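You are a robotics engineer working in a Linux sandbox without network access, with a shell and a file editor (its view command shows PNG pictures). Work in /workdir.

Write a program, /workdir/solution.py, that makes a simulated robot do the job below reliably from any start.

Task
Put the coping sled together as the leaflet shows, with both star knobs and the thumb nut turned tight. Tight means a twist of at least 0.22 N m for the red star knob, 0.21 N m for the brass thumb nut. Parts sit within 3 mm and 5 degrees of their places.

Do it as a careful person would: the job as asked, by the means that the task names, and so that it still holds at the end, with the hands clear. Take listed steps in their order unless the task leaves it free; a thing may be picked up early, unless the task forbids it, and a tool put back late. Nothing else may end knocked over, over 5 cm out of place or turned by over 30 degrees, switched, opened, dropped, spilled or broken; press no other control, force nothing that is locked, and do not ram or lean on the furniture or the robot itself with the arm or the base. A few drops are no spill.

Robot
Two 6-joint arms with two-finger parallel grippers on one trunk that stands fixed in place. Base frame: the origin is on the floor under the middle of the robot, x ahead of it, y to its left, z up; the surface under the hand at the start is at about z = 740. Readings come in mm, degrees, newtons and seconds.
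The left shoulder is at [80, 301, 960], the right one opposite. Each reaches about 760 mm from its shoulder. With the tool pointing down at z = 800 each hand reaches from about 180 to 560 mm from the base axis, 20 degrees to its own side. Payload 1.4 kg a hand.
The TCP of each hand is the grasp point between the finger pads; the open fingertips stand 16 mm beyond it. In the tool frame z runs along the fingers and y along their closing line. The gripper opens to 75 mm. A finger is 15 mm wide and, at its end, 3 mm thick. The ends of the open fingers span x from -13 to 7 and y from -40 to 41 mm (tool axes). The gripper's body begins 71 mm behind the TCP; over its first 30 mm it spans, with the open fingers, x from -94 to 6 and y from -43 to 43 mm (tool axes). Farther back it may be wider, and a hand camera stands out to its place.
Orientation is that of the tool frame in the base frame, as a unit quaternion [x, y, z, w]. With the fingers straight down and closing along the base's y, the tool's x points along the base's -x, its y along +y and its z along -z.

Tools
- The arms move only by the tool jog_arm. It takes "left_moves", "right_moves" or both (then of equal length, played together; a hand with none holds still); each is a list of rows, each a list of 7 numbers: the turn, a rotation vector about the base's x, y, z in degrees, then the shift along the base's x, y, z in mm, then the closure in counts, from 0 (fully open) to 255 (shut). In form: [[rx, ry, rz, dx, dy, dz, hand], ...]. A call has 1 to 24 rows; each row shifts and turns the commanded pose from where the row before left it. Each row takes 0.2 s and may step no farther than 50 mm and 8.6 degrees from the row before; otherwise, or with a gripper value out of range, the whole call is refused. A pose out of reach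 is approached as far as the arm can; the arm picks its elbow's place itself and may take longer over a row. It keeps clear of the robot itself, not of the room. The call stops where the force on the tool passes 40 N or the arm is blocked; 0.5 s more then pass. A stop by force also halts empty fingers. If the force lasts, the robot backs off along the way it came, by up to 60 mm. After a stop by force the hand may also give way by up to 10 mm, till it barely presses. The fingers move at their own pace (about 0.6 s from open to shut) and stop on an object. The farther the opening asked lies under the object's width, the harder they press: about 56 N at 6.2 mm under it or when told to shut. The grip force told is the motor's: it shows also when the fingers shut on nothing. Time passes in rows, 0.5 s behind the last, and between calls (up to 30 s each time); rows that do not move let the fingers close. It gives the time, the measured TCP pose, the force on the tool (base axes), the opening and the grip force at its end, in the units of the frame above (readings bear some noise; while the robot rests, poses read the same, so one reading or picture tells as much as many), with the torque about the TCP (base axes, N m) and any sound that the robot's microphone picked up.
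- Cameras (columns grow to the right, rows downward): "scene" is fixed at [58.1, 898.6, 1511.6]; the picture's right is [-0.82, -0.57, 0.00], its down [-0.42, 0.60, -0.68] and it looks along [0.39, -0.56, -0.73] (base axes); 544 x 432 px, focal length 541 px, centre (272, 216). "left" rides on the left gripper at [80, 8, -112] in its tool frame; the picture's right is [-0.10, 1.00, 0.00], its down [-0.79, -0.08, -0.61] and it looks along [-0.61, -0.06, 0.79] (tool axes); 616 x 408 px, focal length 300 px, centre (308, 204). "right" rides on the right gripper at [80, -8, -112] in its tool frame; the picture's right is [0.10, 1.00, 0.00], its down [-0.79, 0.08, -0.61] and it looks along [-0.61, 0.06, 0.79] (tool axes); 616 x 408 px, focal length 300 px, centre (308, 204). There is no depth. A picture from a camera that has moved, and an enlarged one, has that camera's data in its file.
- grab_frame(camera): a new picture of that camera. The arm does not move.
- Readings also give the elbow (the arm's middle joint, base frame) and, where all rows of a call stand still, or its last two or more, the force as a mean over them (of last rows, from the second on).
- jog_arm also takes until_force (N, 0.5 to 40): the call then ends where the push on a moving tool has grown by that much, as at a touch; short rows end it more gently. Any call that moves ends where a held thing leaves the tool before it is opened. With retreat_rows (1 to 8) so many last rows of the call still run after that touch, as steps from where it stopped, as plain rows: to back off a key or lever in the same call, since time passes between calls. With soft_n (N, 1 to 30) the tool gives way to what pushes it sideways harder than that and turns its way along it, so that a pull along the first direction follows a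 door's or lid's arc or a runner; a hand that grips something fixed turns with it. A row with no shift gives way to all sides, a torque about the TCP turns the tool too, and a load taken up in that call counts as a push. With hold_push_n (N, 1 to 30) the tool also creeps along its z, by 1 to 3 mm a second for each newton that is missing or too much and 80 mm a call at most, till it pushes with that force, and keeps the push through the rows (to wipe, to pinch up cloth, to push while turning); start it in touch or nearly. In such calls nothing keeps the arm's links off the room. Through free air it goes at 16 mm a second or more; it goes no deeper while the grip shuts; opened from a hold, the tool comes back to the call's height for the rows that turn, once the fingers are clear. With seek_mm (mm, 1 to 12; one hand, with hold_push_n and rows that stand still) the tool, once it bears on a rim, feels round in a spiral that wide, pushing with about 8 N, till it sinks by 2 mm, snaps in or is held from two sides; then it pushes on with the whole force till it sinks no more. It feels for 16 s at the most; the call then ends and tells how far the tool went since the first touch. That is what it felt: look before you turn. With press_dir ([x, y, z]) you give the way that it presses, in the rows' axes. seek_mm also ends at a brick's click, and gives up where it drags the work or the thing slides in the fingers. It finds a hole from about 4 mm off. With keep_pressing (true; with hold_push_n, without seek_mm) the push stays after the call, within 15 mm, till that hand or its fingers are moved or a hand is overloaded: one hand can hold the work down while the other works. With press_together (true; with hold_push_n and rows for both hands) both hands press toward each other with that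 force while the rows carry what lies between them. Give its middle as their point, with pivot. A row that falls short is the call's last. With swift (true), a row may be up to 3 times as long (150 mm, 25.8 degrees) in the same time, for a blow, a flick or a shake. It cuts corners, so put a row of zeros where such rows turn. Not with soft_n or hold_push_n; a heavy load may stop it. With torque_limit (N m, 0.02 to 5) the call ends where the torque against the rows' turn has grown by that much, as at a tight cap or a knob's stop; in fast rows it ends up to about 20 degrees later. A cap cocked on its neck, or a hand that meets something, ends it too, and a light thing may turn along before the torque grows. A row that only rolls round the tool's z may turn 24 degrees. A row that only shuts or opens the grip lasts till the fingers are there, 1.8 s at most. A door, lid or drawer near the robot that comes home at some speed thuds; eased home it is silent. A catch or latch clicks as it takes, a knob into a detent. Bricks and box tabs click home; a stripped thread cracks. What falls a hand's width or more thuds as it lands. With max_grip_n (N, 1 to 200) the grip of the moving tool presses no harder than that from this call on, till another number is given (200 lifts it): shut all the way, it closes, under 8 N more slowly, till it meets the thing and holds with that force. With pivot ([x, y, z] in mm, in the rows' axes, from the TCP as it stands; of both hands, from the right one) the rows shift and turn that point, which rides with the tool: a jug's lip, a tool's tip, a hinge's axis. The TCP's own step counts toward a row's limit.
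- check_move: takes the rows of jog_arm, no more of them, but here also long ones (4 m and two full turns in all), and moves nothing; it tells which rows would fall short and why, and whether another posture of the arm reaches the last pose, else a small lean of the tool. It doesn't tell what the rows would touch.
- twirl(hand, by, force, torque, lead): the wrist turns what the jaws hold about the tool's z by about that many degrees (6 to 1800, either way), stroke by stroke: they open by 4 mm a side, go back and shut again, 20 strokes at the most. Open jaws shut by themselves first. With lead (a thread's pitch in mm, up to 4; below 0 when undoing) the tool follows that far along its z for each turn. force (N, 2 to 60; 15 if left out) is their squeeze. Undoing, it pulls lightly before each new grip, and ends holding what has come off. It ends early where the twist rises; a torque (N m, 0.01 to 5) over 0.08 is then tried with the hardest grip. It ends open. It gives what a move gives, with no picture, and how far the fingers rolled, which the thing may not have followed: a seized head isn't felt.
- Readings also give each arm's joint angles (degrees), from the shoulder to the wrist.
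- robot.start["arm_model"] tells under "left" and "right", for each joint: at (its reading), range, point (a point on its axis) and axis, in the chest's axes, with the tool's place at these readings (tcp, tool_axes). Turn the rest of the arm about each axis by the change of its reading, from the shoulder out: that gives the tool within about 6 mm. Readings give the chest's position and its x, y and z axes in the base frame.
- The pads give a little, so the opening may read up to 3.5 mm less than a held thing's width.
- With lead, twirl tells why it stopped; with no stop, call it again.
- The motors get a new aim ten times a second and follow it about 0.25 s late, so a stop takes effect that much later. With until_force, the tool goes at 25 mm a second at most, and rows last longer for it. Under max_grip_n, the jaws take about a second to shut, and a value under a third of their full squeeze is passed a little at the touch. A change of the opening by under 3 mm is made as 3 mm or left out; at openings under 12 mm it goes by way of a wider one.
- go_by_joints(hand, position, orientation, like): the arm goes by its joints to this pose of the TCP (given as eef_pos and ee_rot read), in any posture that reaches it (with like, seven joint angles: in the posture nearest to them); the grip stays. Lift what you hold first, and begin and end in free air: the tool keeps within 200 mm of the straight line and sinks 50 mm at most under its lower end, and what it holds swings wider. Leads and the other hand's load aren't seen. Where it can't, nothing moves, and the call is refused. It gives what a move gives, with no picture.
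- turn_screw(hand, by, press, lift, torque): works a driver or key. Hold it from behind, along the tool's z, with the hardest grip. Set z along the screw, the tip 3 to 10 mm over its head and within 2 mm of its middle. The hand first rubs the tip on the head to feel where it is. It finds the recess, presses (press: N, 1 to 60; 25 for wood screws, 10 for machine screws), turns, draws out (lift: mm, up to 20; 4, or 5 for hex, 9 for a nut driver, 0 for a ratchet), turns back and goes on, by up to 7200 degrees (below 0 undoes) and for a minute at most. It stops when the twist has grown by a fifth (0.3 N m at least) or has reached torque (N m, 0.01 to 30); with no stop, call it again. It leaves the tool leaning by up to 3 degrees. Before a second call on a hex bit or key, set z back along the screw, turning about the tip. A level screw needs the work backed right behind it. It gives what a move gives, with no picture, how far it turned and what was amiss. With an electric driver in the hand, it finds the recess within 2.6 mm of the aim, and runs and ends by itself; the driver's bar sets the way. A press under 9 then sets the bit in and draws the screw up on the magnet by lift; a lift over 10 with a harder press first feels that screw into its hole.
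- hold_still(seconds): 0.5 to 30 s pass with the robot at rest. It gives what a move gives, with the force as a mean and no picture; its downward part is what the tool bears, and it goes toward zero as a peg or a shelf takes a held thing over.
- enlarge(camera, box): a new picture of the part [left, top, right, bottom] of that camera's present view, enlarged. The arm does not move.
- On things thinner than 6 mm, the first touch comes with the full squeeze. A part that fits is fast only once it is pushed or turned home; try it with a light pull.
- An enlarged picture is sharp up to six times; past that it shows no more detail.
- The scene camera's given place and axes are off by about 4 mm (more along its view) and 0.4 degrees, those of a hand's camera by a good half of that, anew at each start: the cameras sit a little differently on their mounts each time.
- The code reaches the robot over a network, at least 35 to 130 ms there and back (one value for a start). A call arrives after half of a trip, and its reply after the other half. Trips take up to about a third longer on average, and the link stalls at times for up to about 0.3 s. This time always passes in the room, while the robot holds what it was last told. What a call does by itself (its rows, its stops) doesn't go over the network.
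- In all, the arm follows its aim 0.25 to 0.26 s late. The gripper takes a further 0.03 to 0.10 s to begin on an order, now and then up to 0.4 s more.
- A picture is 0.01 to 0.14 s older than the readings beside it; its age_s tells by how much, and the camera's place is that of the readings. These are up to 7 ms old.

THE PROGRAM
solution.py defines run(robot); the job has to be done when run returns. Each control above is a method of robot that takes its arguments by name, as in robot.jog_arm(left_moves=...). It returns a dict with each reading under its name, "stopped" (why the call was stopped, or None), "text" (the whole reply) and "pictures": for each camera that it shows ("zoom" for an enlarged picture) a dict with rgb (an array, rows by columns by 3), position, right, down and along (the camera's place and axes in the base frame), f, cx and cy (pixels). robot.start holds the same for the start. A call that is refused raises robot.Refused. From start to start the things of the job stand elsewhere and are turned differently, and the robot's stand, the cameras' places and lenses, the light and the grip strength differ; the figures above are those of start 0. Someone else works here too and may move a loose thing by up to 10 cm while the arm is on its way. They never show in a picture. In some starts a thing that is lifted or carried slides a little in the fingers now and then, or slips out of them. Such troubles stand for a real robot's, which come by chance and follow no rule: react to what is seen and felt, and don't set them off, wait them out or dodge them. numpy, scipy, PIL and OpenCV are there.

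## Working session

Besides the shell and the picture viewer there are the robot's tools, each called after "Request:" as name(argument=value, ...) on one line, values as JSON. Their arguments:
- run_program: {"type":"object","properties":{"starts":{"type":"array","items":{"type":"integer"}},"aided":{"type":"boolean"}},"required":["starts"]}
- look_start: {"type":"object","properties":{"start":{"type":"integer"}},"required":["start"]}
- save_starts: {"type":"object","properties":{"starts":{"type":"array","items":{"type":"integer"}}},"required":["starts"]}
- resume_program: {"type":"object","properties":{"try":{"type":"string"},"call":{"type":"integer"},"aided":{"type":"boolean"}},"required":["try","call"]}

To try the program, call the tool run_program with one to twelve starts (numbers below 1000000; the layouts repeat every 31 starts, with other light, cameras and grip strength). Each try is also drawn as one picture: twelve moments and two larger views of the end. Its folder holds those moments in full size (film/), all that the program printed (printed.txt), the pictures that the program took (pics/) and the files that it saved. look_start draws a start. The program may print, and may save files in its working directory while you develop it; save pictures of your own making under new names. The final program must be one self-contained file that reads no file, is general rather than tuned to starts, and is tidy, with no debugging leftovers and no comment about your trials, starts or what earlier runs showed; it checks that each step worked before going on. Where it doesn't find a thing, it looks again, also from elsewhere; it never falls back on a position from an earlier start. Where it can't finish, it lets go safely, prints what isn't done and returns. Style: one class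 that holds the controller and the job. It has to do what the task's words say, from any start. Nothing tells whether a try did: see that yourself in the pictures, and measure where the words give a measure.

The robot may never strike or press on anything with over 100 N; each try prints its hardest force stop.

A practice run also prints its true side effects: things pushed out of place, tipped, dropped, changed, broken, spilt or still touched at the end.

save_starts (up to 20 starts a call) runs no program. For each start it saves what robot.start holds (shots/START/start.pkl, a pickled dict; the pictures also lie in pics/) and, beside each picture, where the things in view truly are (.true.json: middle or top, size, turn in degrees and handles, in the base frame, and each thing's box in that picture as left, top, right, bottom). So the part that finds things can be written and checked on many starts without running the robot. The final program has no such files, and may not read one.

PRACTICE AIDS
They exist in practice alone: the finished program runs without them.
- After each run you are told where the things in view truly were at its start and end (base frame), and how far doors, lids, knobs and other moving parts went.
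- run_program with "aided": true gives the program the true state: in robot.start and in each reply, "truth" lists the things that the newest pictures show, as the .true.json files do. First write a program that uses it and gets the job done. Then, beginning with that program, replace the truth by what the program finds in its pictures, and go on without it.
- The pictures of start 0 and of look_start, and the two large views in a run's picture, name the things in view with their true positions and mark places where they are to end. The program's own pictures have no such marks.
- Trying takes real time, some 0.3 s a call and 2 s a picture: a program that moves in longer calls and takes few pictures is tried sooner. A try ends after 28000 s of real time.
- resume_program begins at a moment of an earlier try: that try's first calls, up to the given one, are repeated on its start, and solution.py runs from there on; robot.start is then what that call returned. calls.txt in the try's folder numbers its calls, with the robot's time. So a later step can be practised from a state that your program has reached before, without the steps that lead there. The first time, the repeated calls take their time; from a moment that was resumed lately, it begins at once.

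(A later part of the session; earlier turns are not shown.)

View /tmp/fin/sheet25.png

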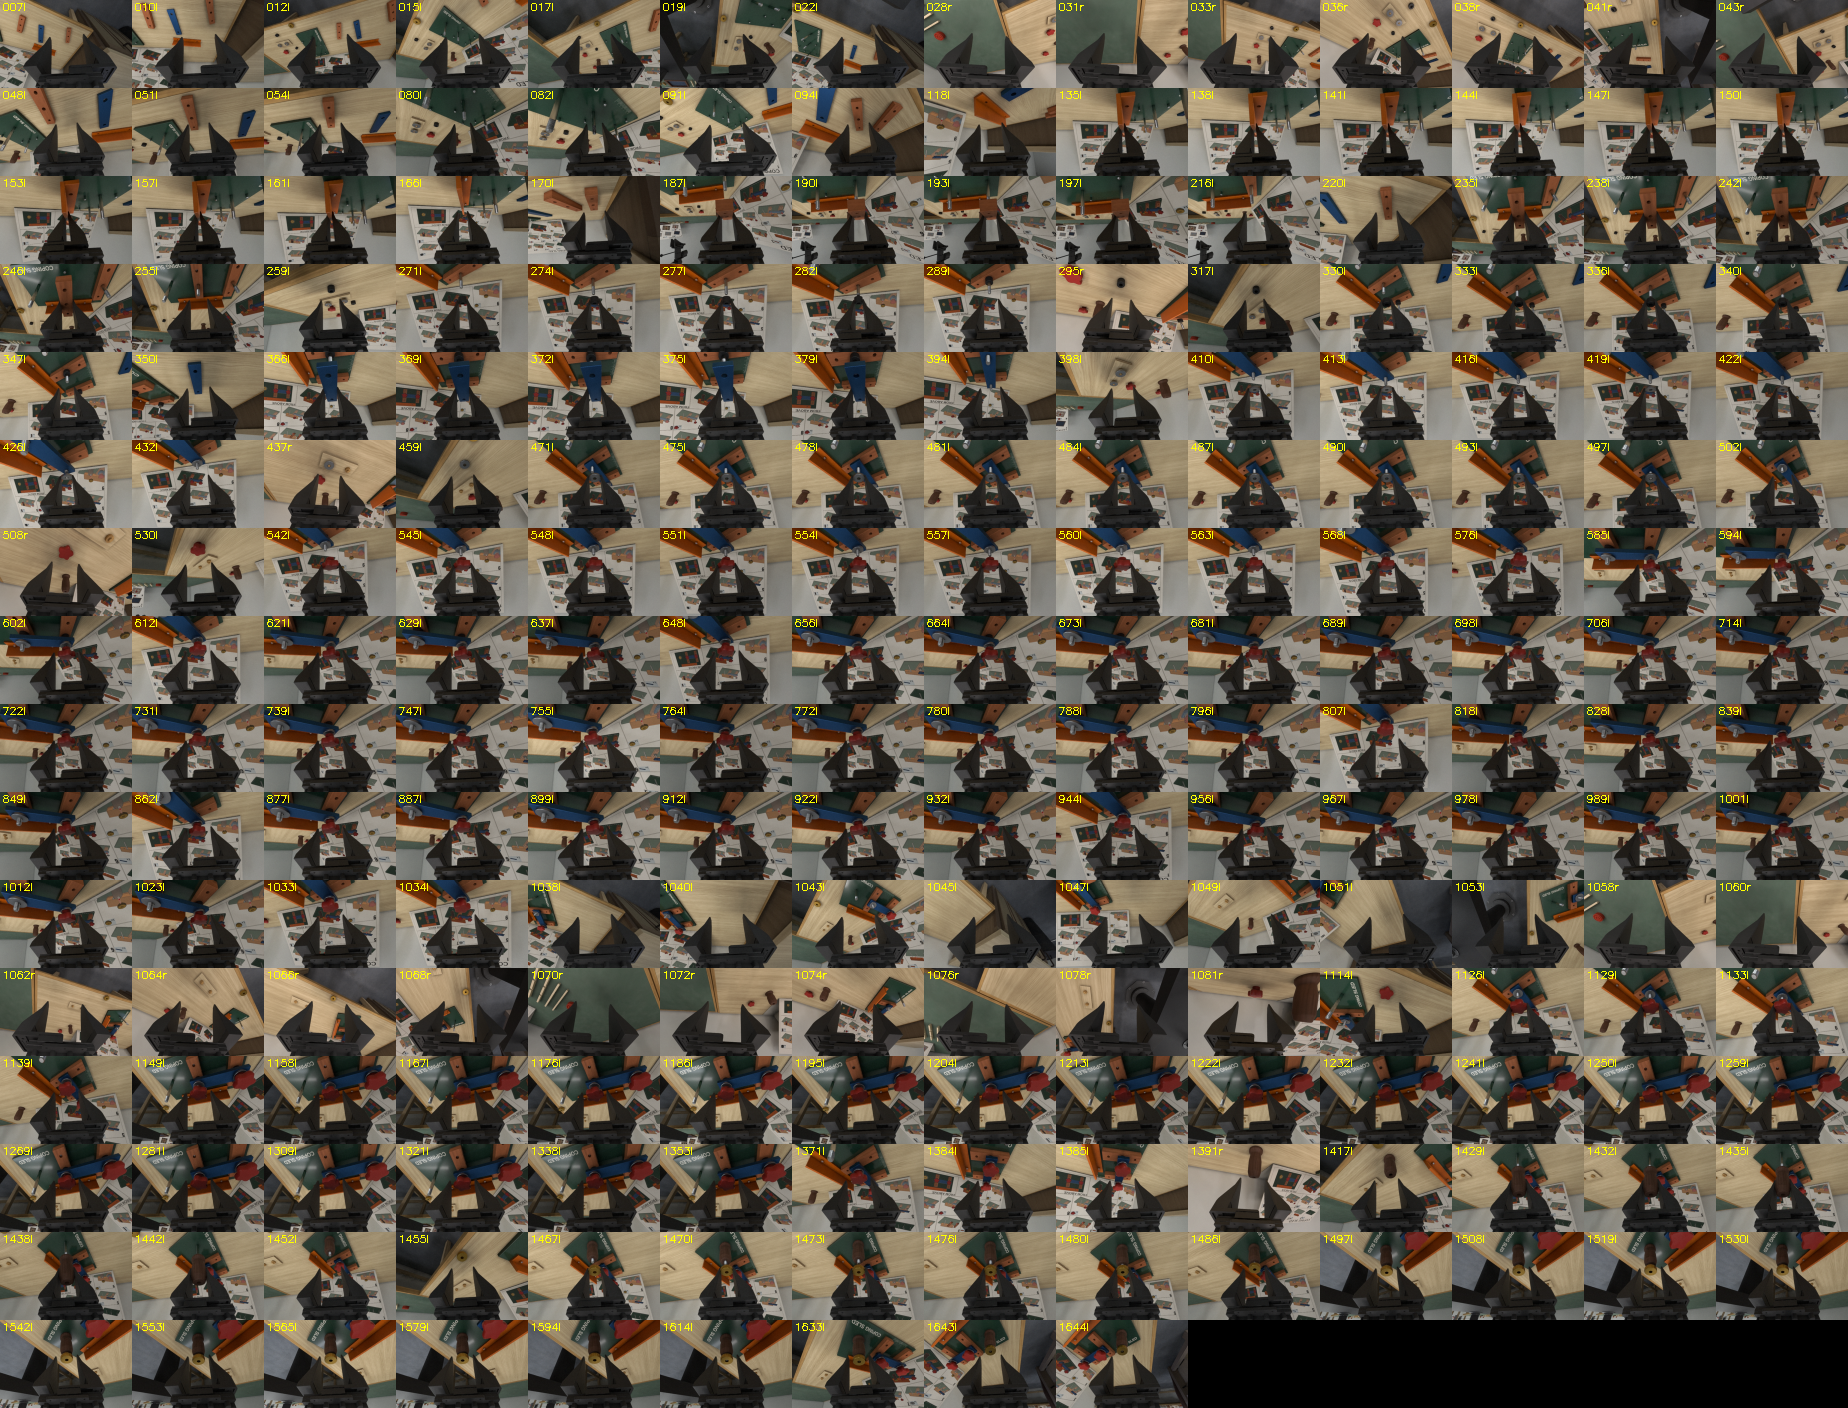

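View /tmp/fin/sheet28.png

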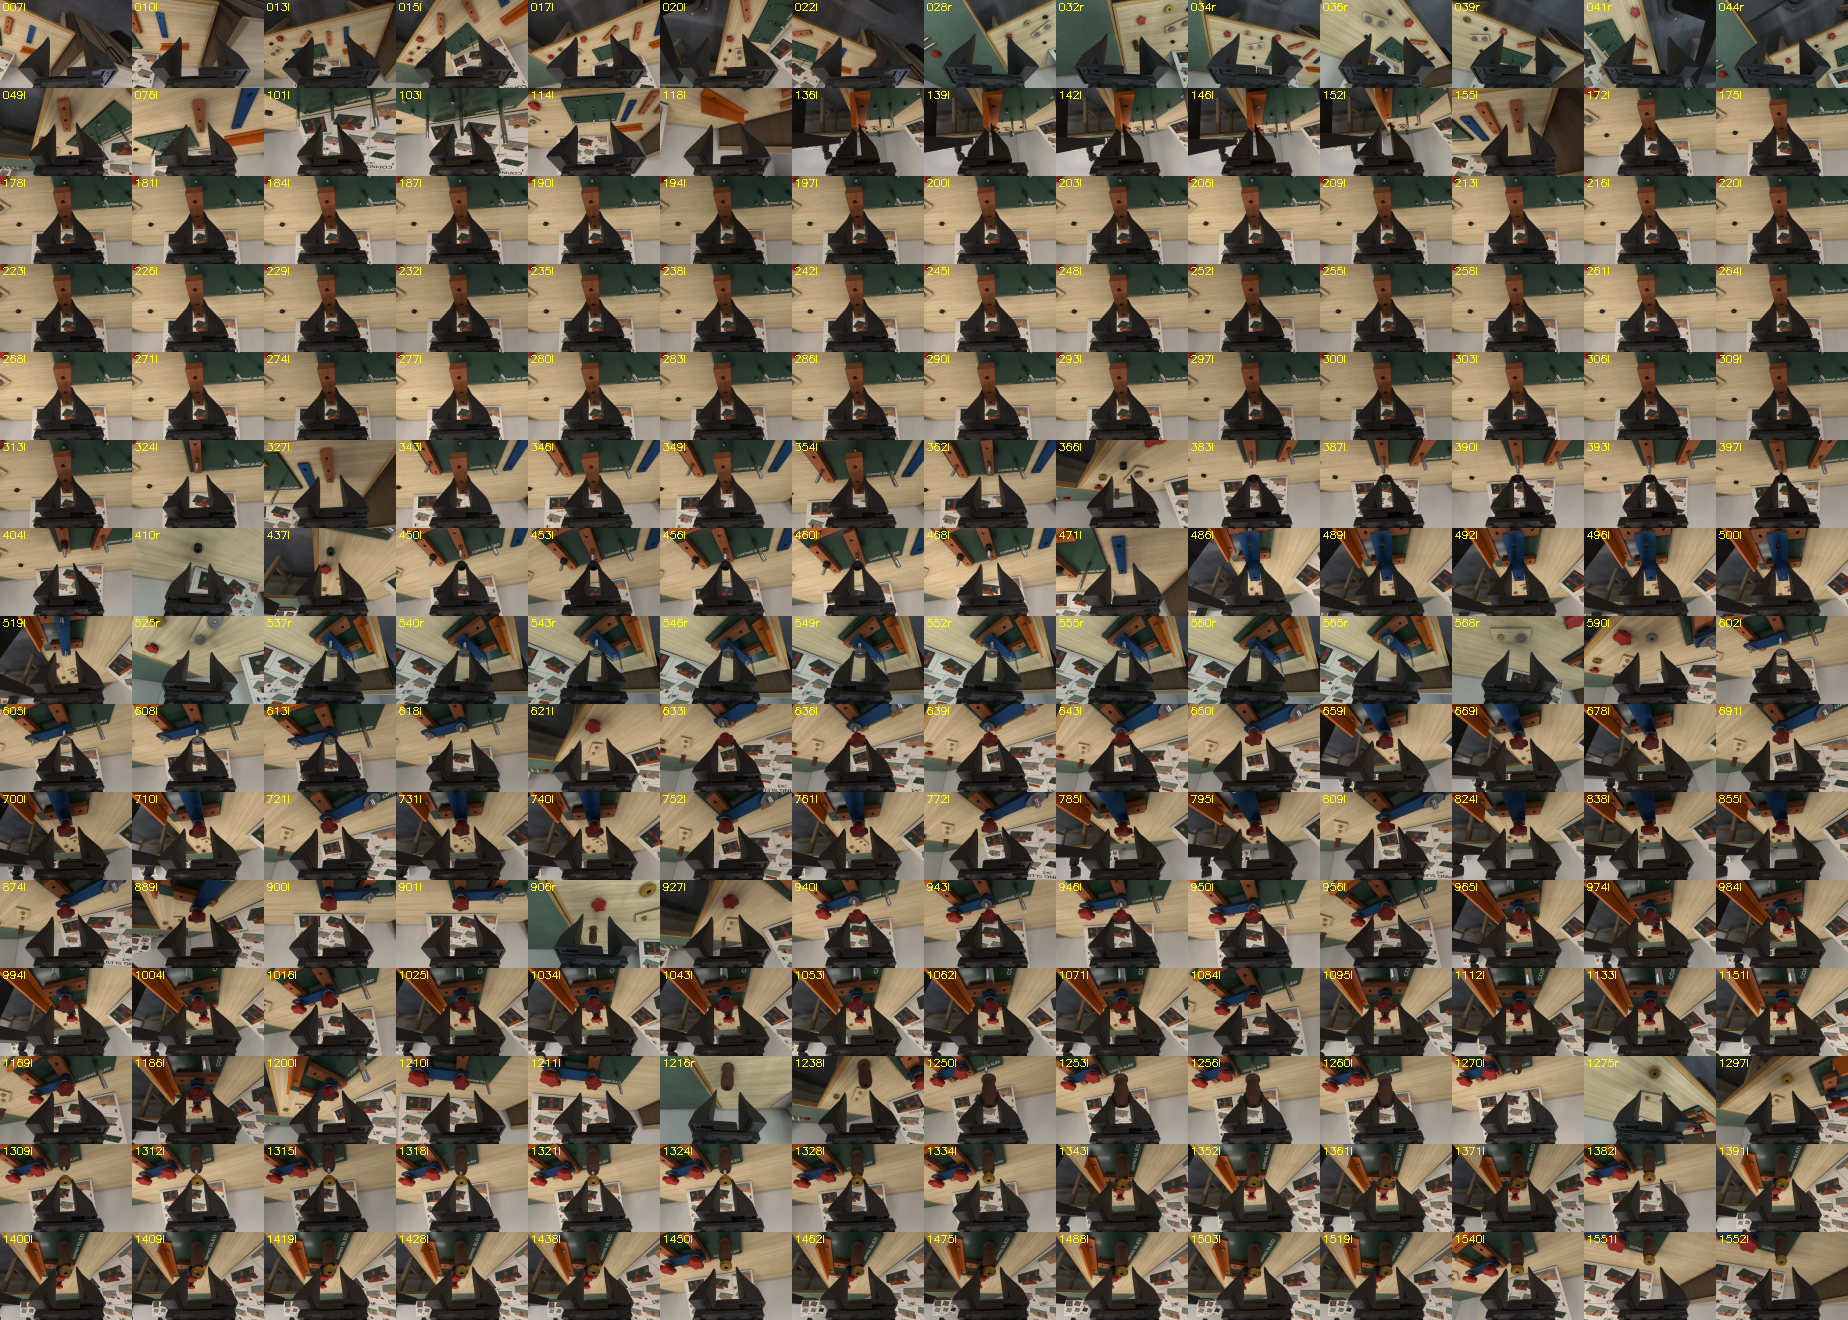

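View /tmp/fin/sheet30.png

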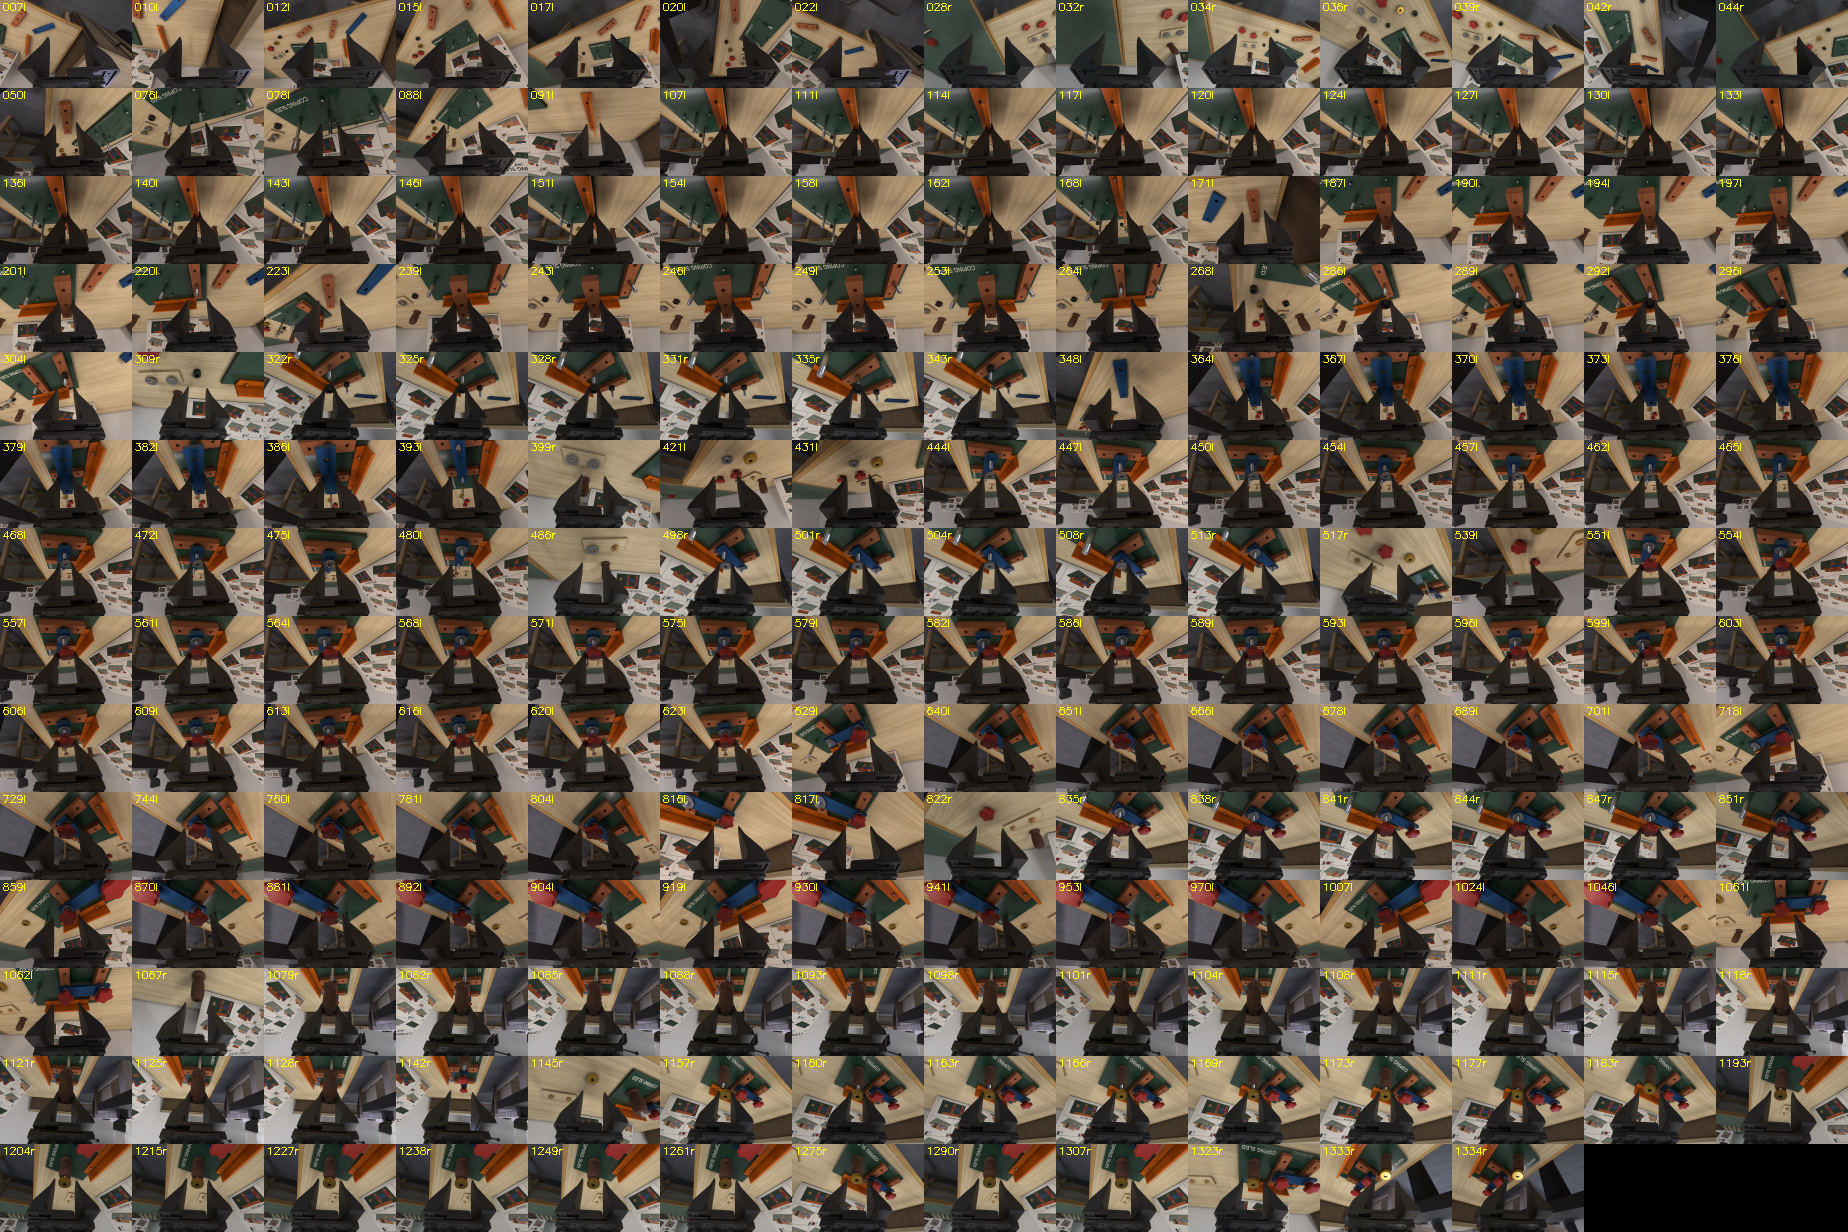

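View /tmp/fin/sheet26.png

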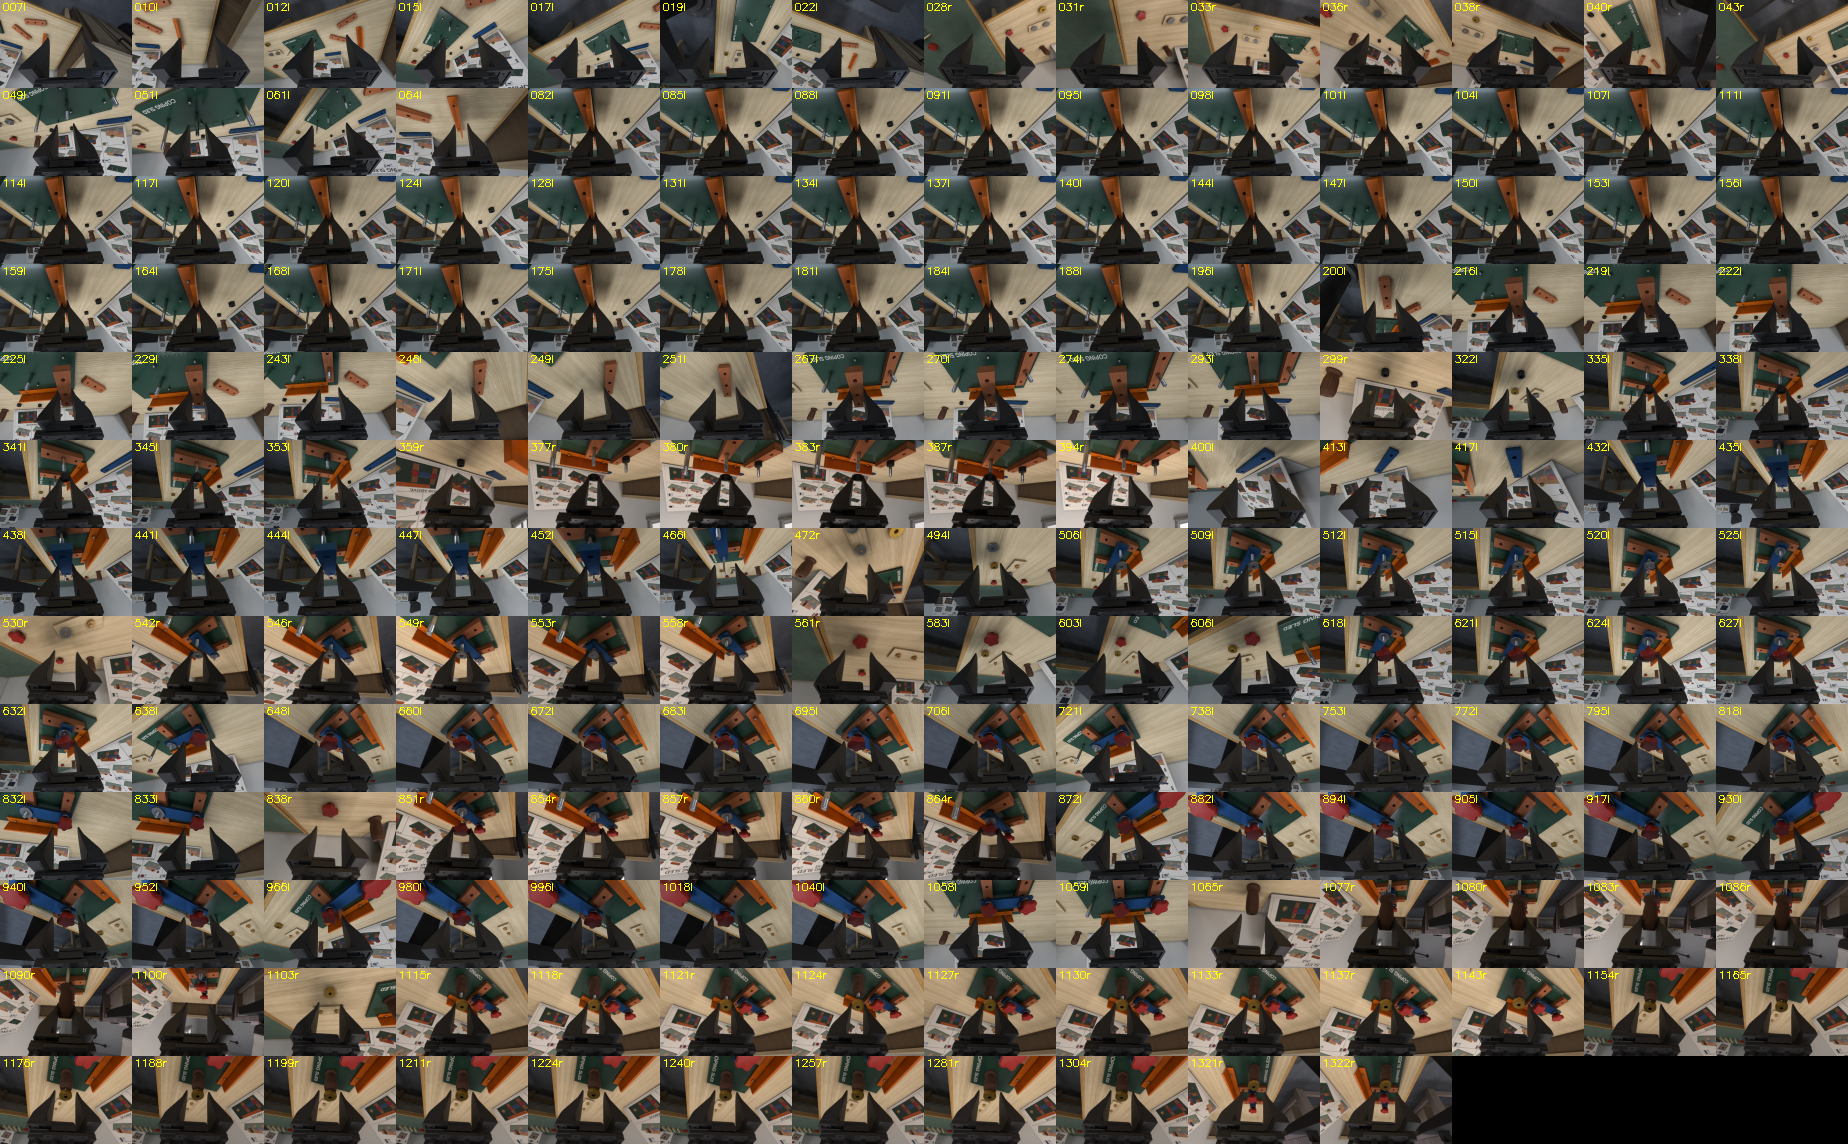

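View /tmp/fin/sheet237.png

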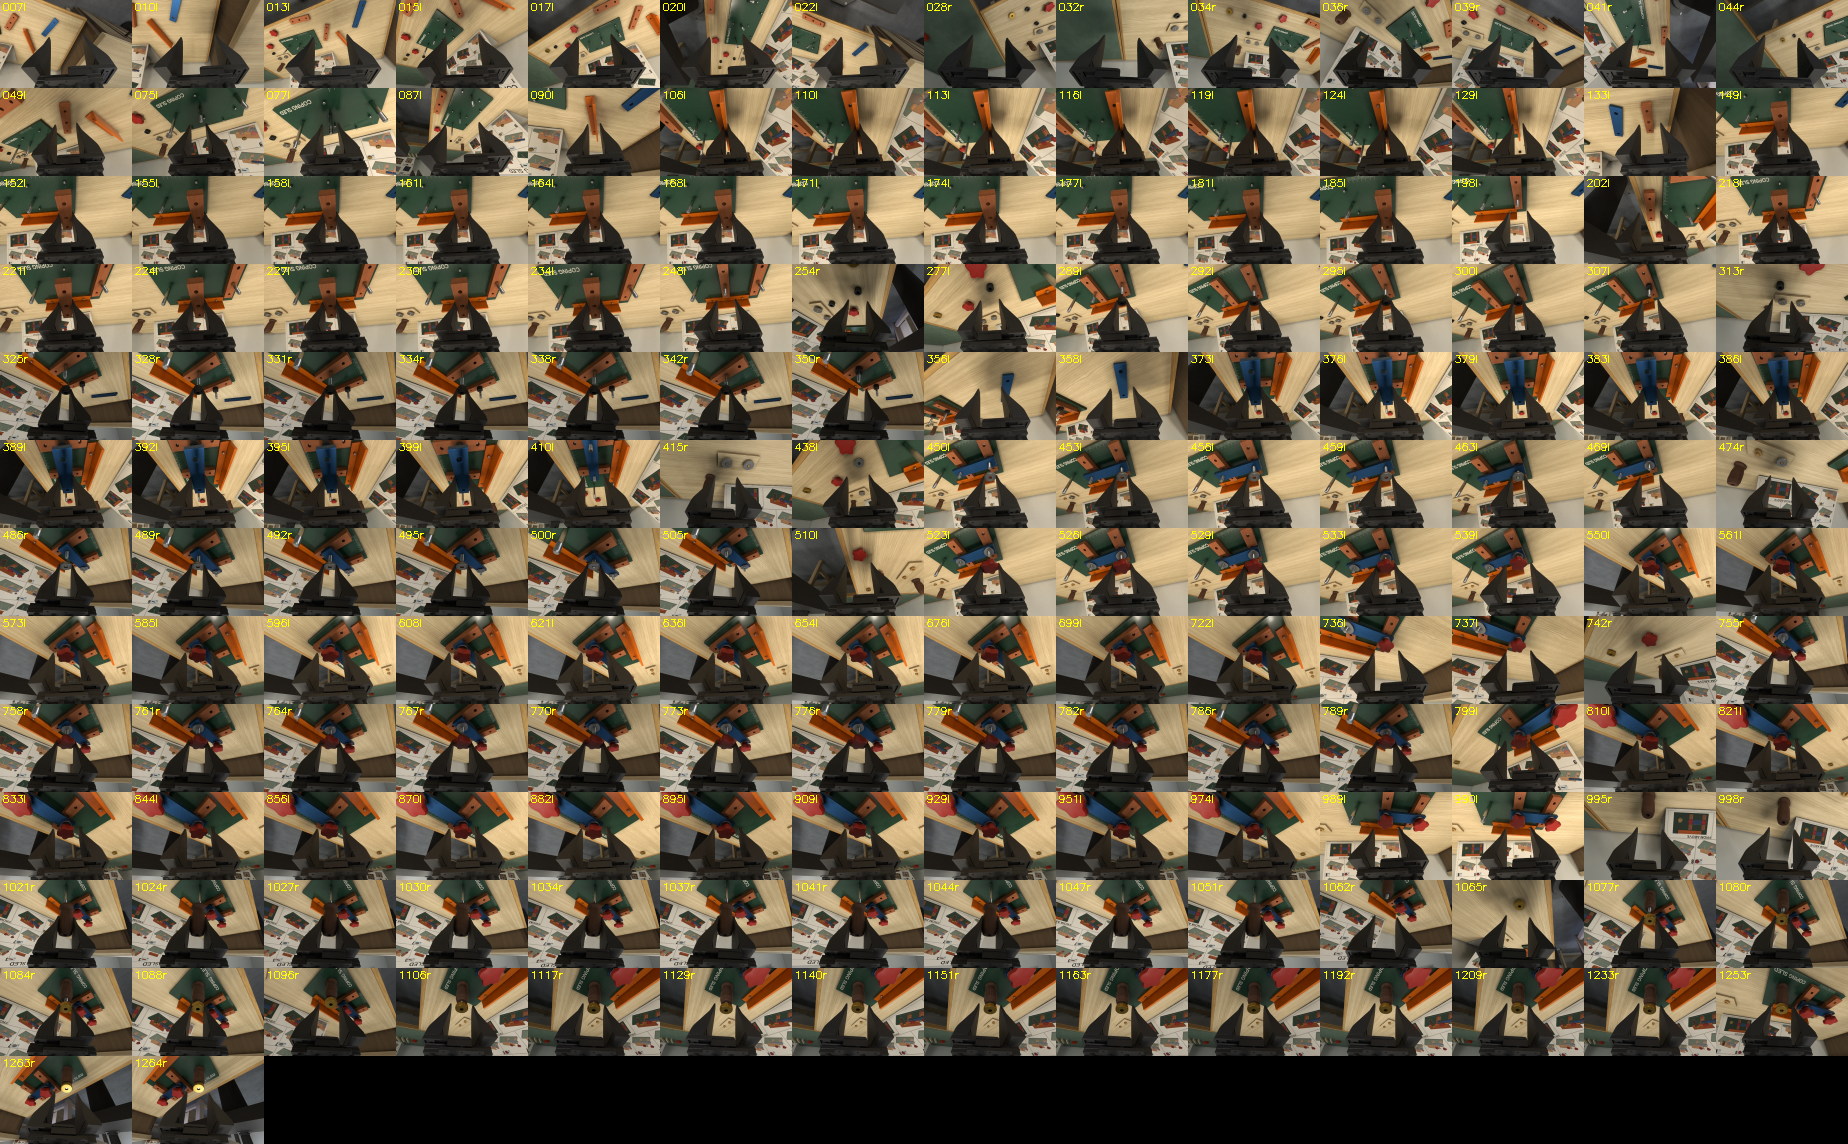

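View /tmp/fin/sheet27.png

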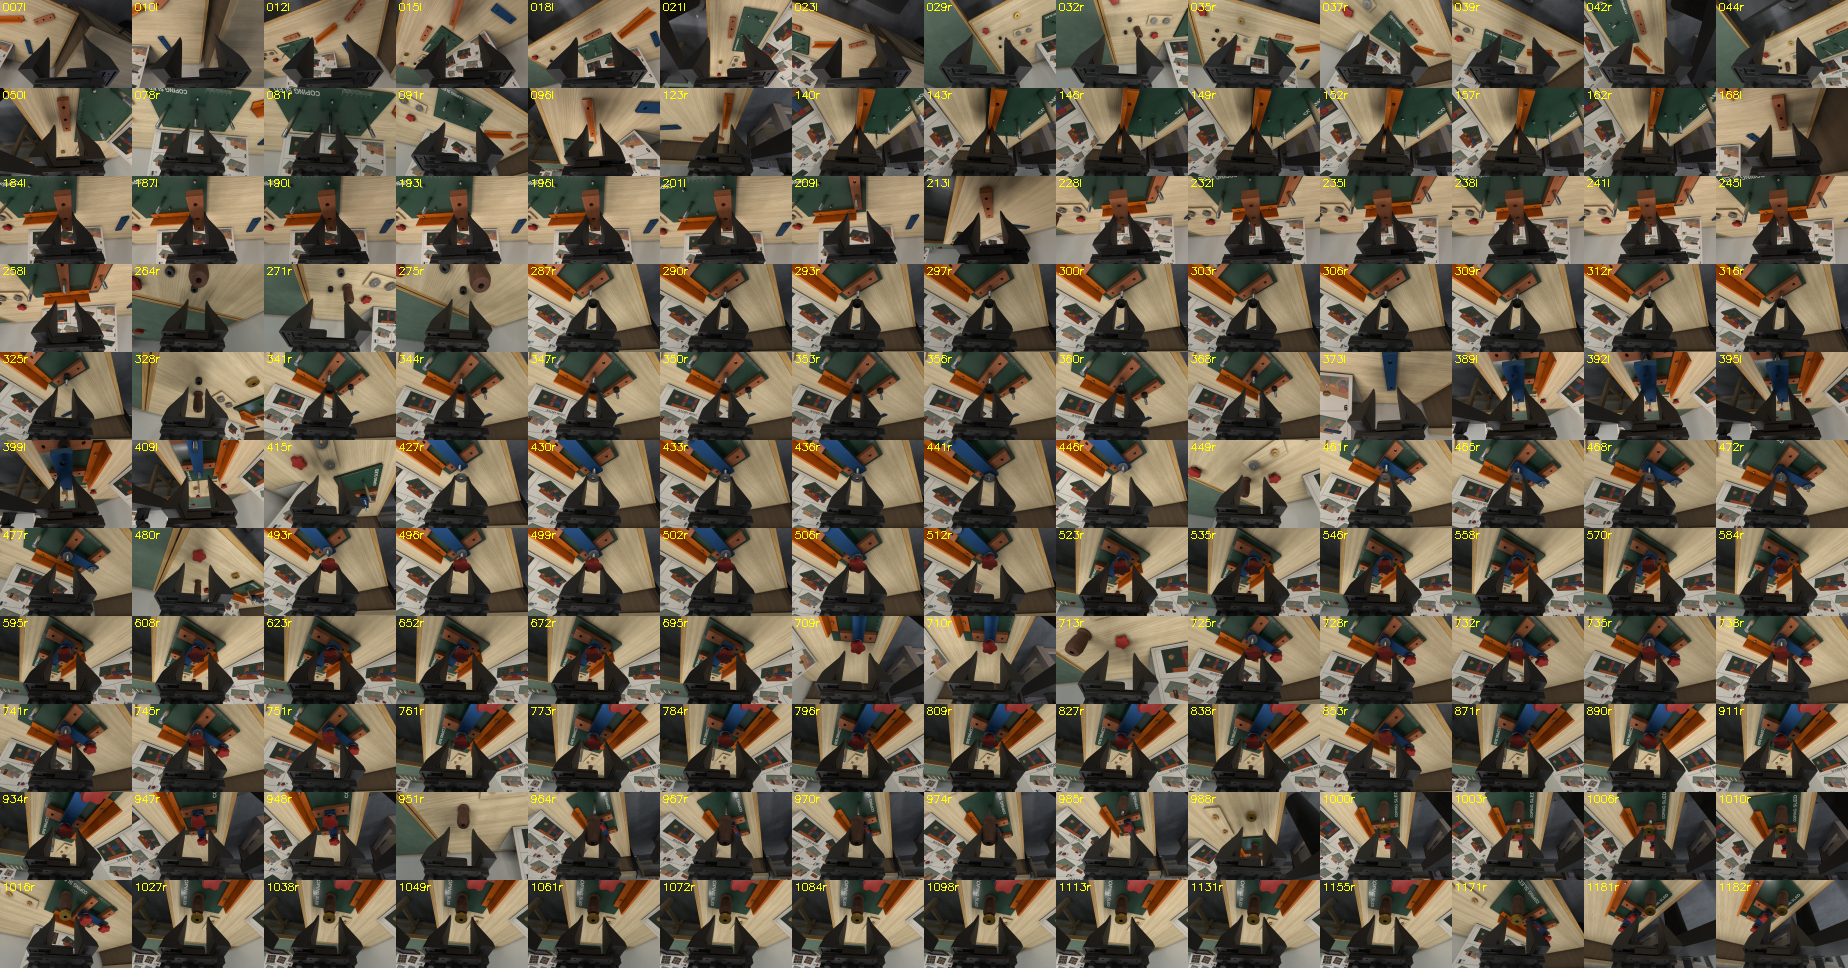

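```bash
cd /workdir && cat > /tmp/fin/z.py <<'E'
import cv2,numpy as np,json,glob
L=[(26,'561_right'),(26,'583_left'),(26,'603_left'),(26,'606_left'),(30,'421_left'),(30,'431_left'),(27,'264_right'),(27,'275_right')]
T=[]
for s,n in L:
    t=cv2.resize(cv2.imread('runs/065_start%d/pics/%s.png'%(s,n)),(462,306));cv2.putText(t,'%d %s'%(s,n),(4,16),0,0.6,(0,255,255),2);T.append(t)
cv2.imwrite('/tmp/fin/z.png',np.vstack([np.hstack(T[:4]),np.hstack(T[4:])]))
E
python3 /tmp/fin/z.py; sed -n 545,585p runs/065_start26/calls.txt | tr '\n' ';'
```

```text
545 578.7 s jog_arm;546 578.7 s enlarge;547 580.5 s jog_arm;548 582.3 s jog_arm;549 582.3 s enlarge;550 583.9 s jog_arm;551 583.9 s enlarge;552 585.3 s jog_arm;553 586.9 s jog_arm;554 586.9 s enlarge;555 588.5 s jog_arm;556 588.5 s enlarge;557 590.1 s jog_arm;558 591.7 s jog_arm;559 593.7 s jog_arm;560 593.8 s grab_frame;561 594.2 s enlarge;562 601.6 s jog_arm;563 601.6 s grab_frame;564 602.0 s enlarge;565 604.0 s jog_arm;566 604.0 s enlarge;567 605.6 s jog_arm;568 605.6 s enlarge;569 606.8 s jog_arm;570 606.9 s enlarge;571 608.5 s jog_arm;572 608.5 s enlarge;573 612.3 s jog_arm;574 612.3 s enlarge;575 612.4 s grab_frame;576 612.5 s enlarge;577 614.4 s jog_arm;578 614.5 s grab_frame;579 614.5 s enlarge;580 616.2 s jog_arm;581 616.2 s grab_frame;582 616.3 s enlarge;583 617.7 s jog_arm;584 617.8 s grab_frame;585 617.9 s enlarge;
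```

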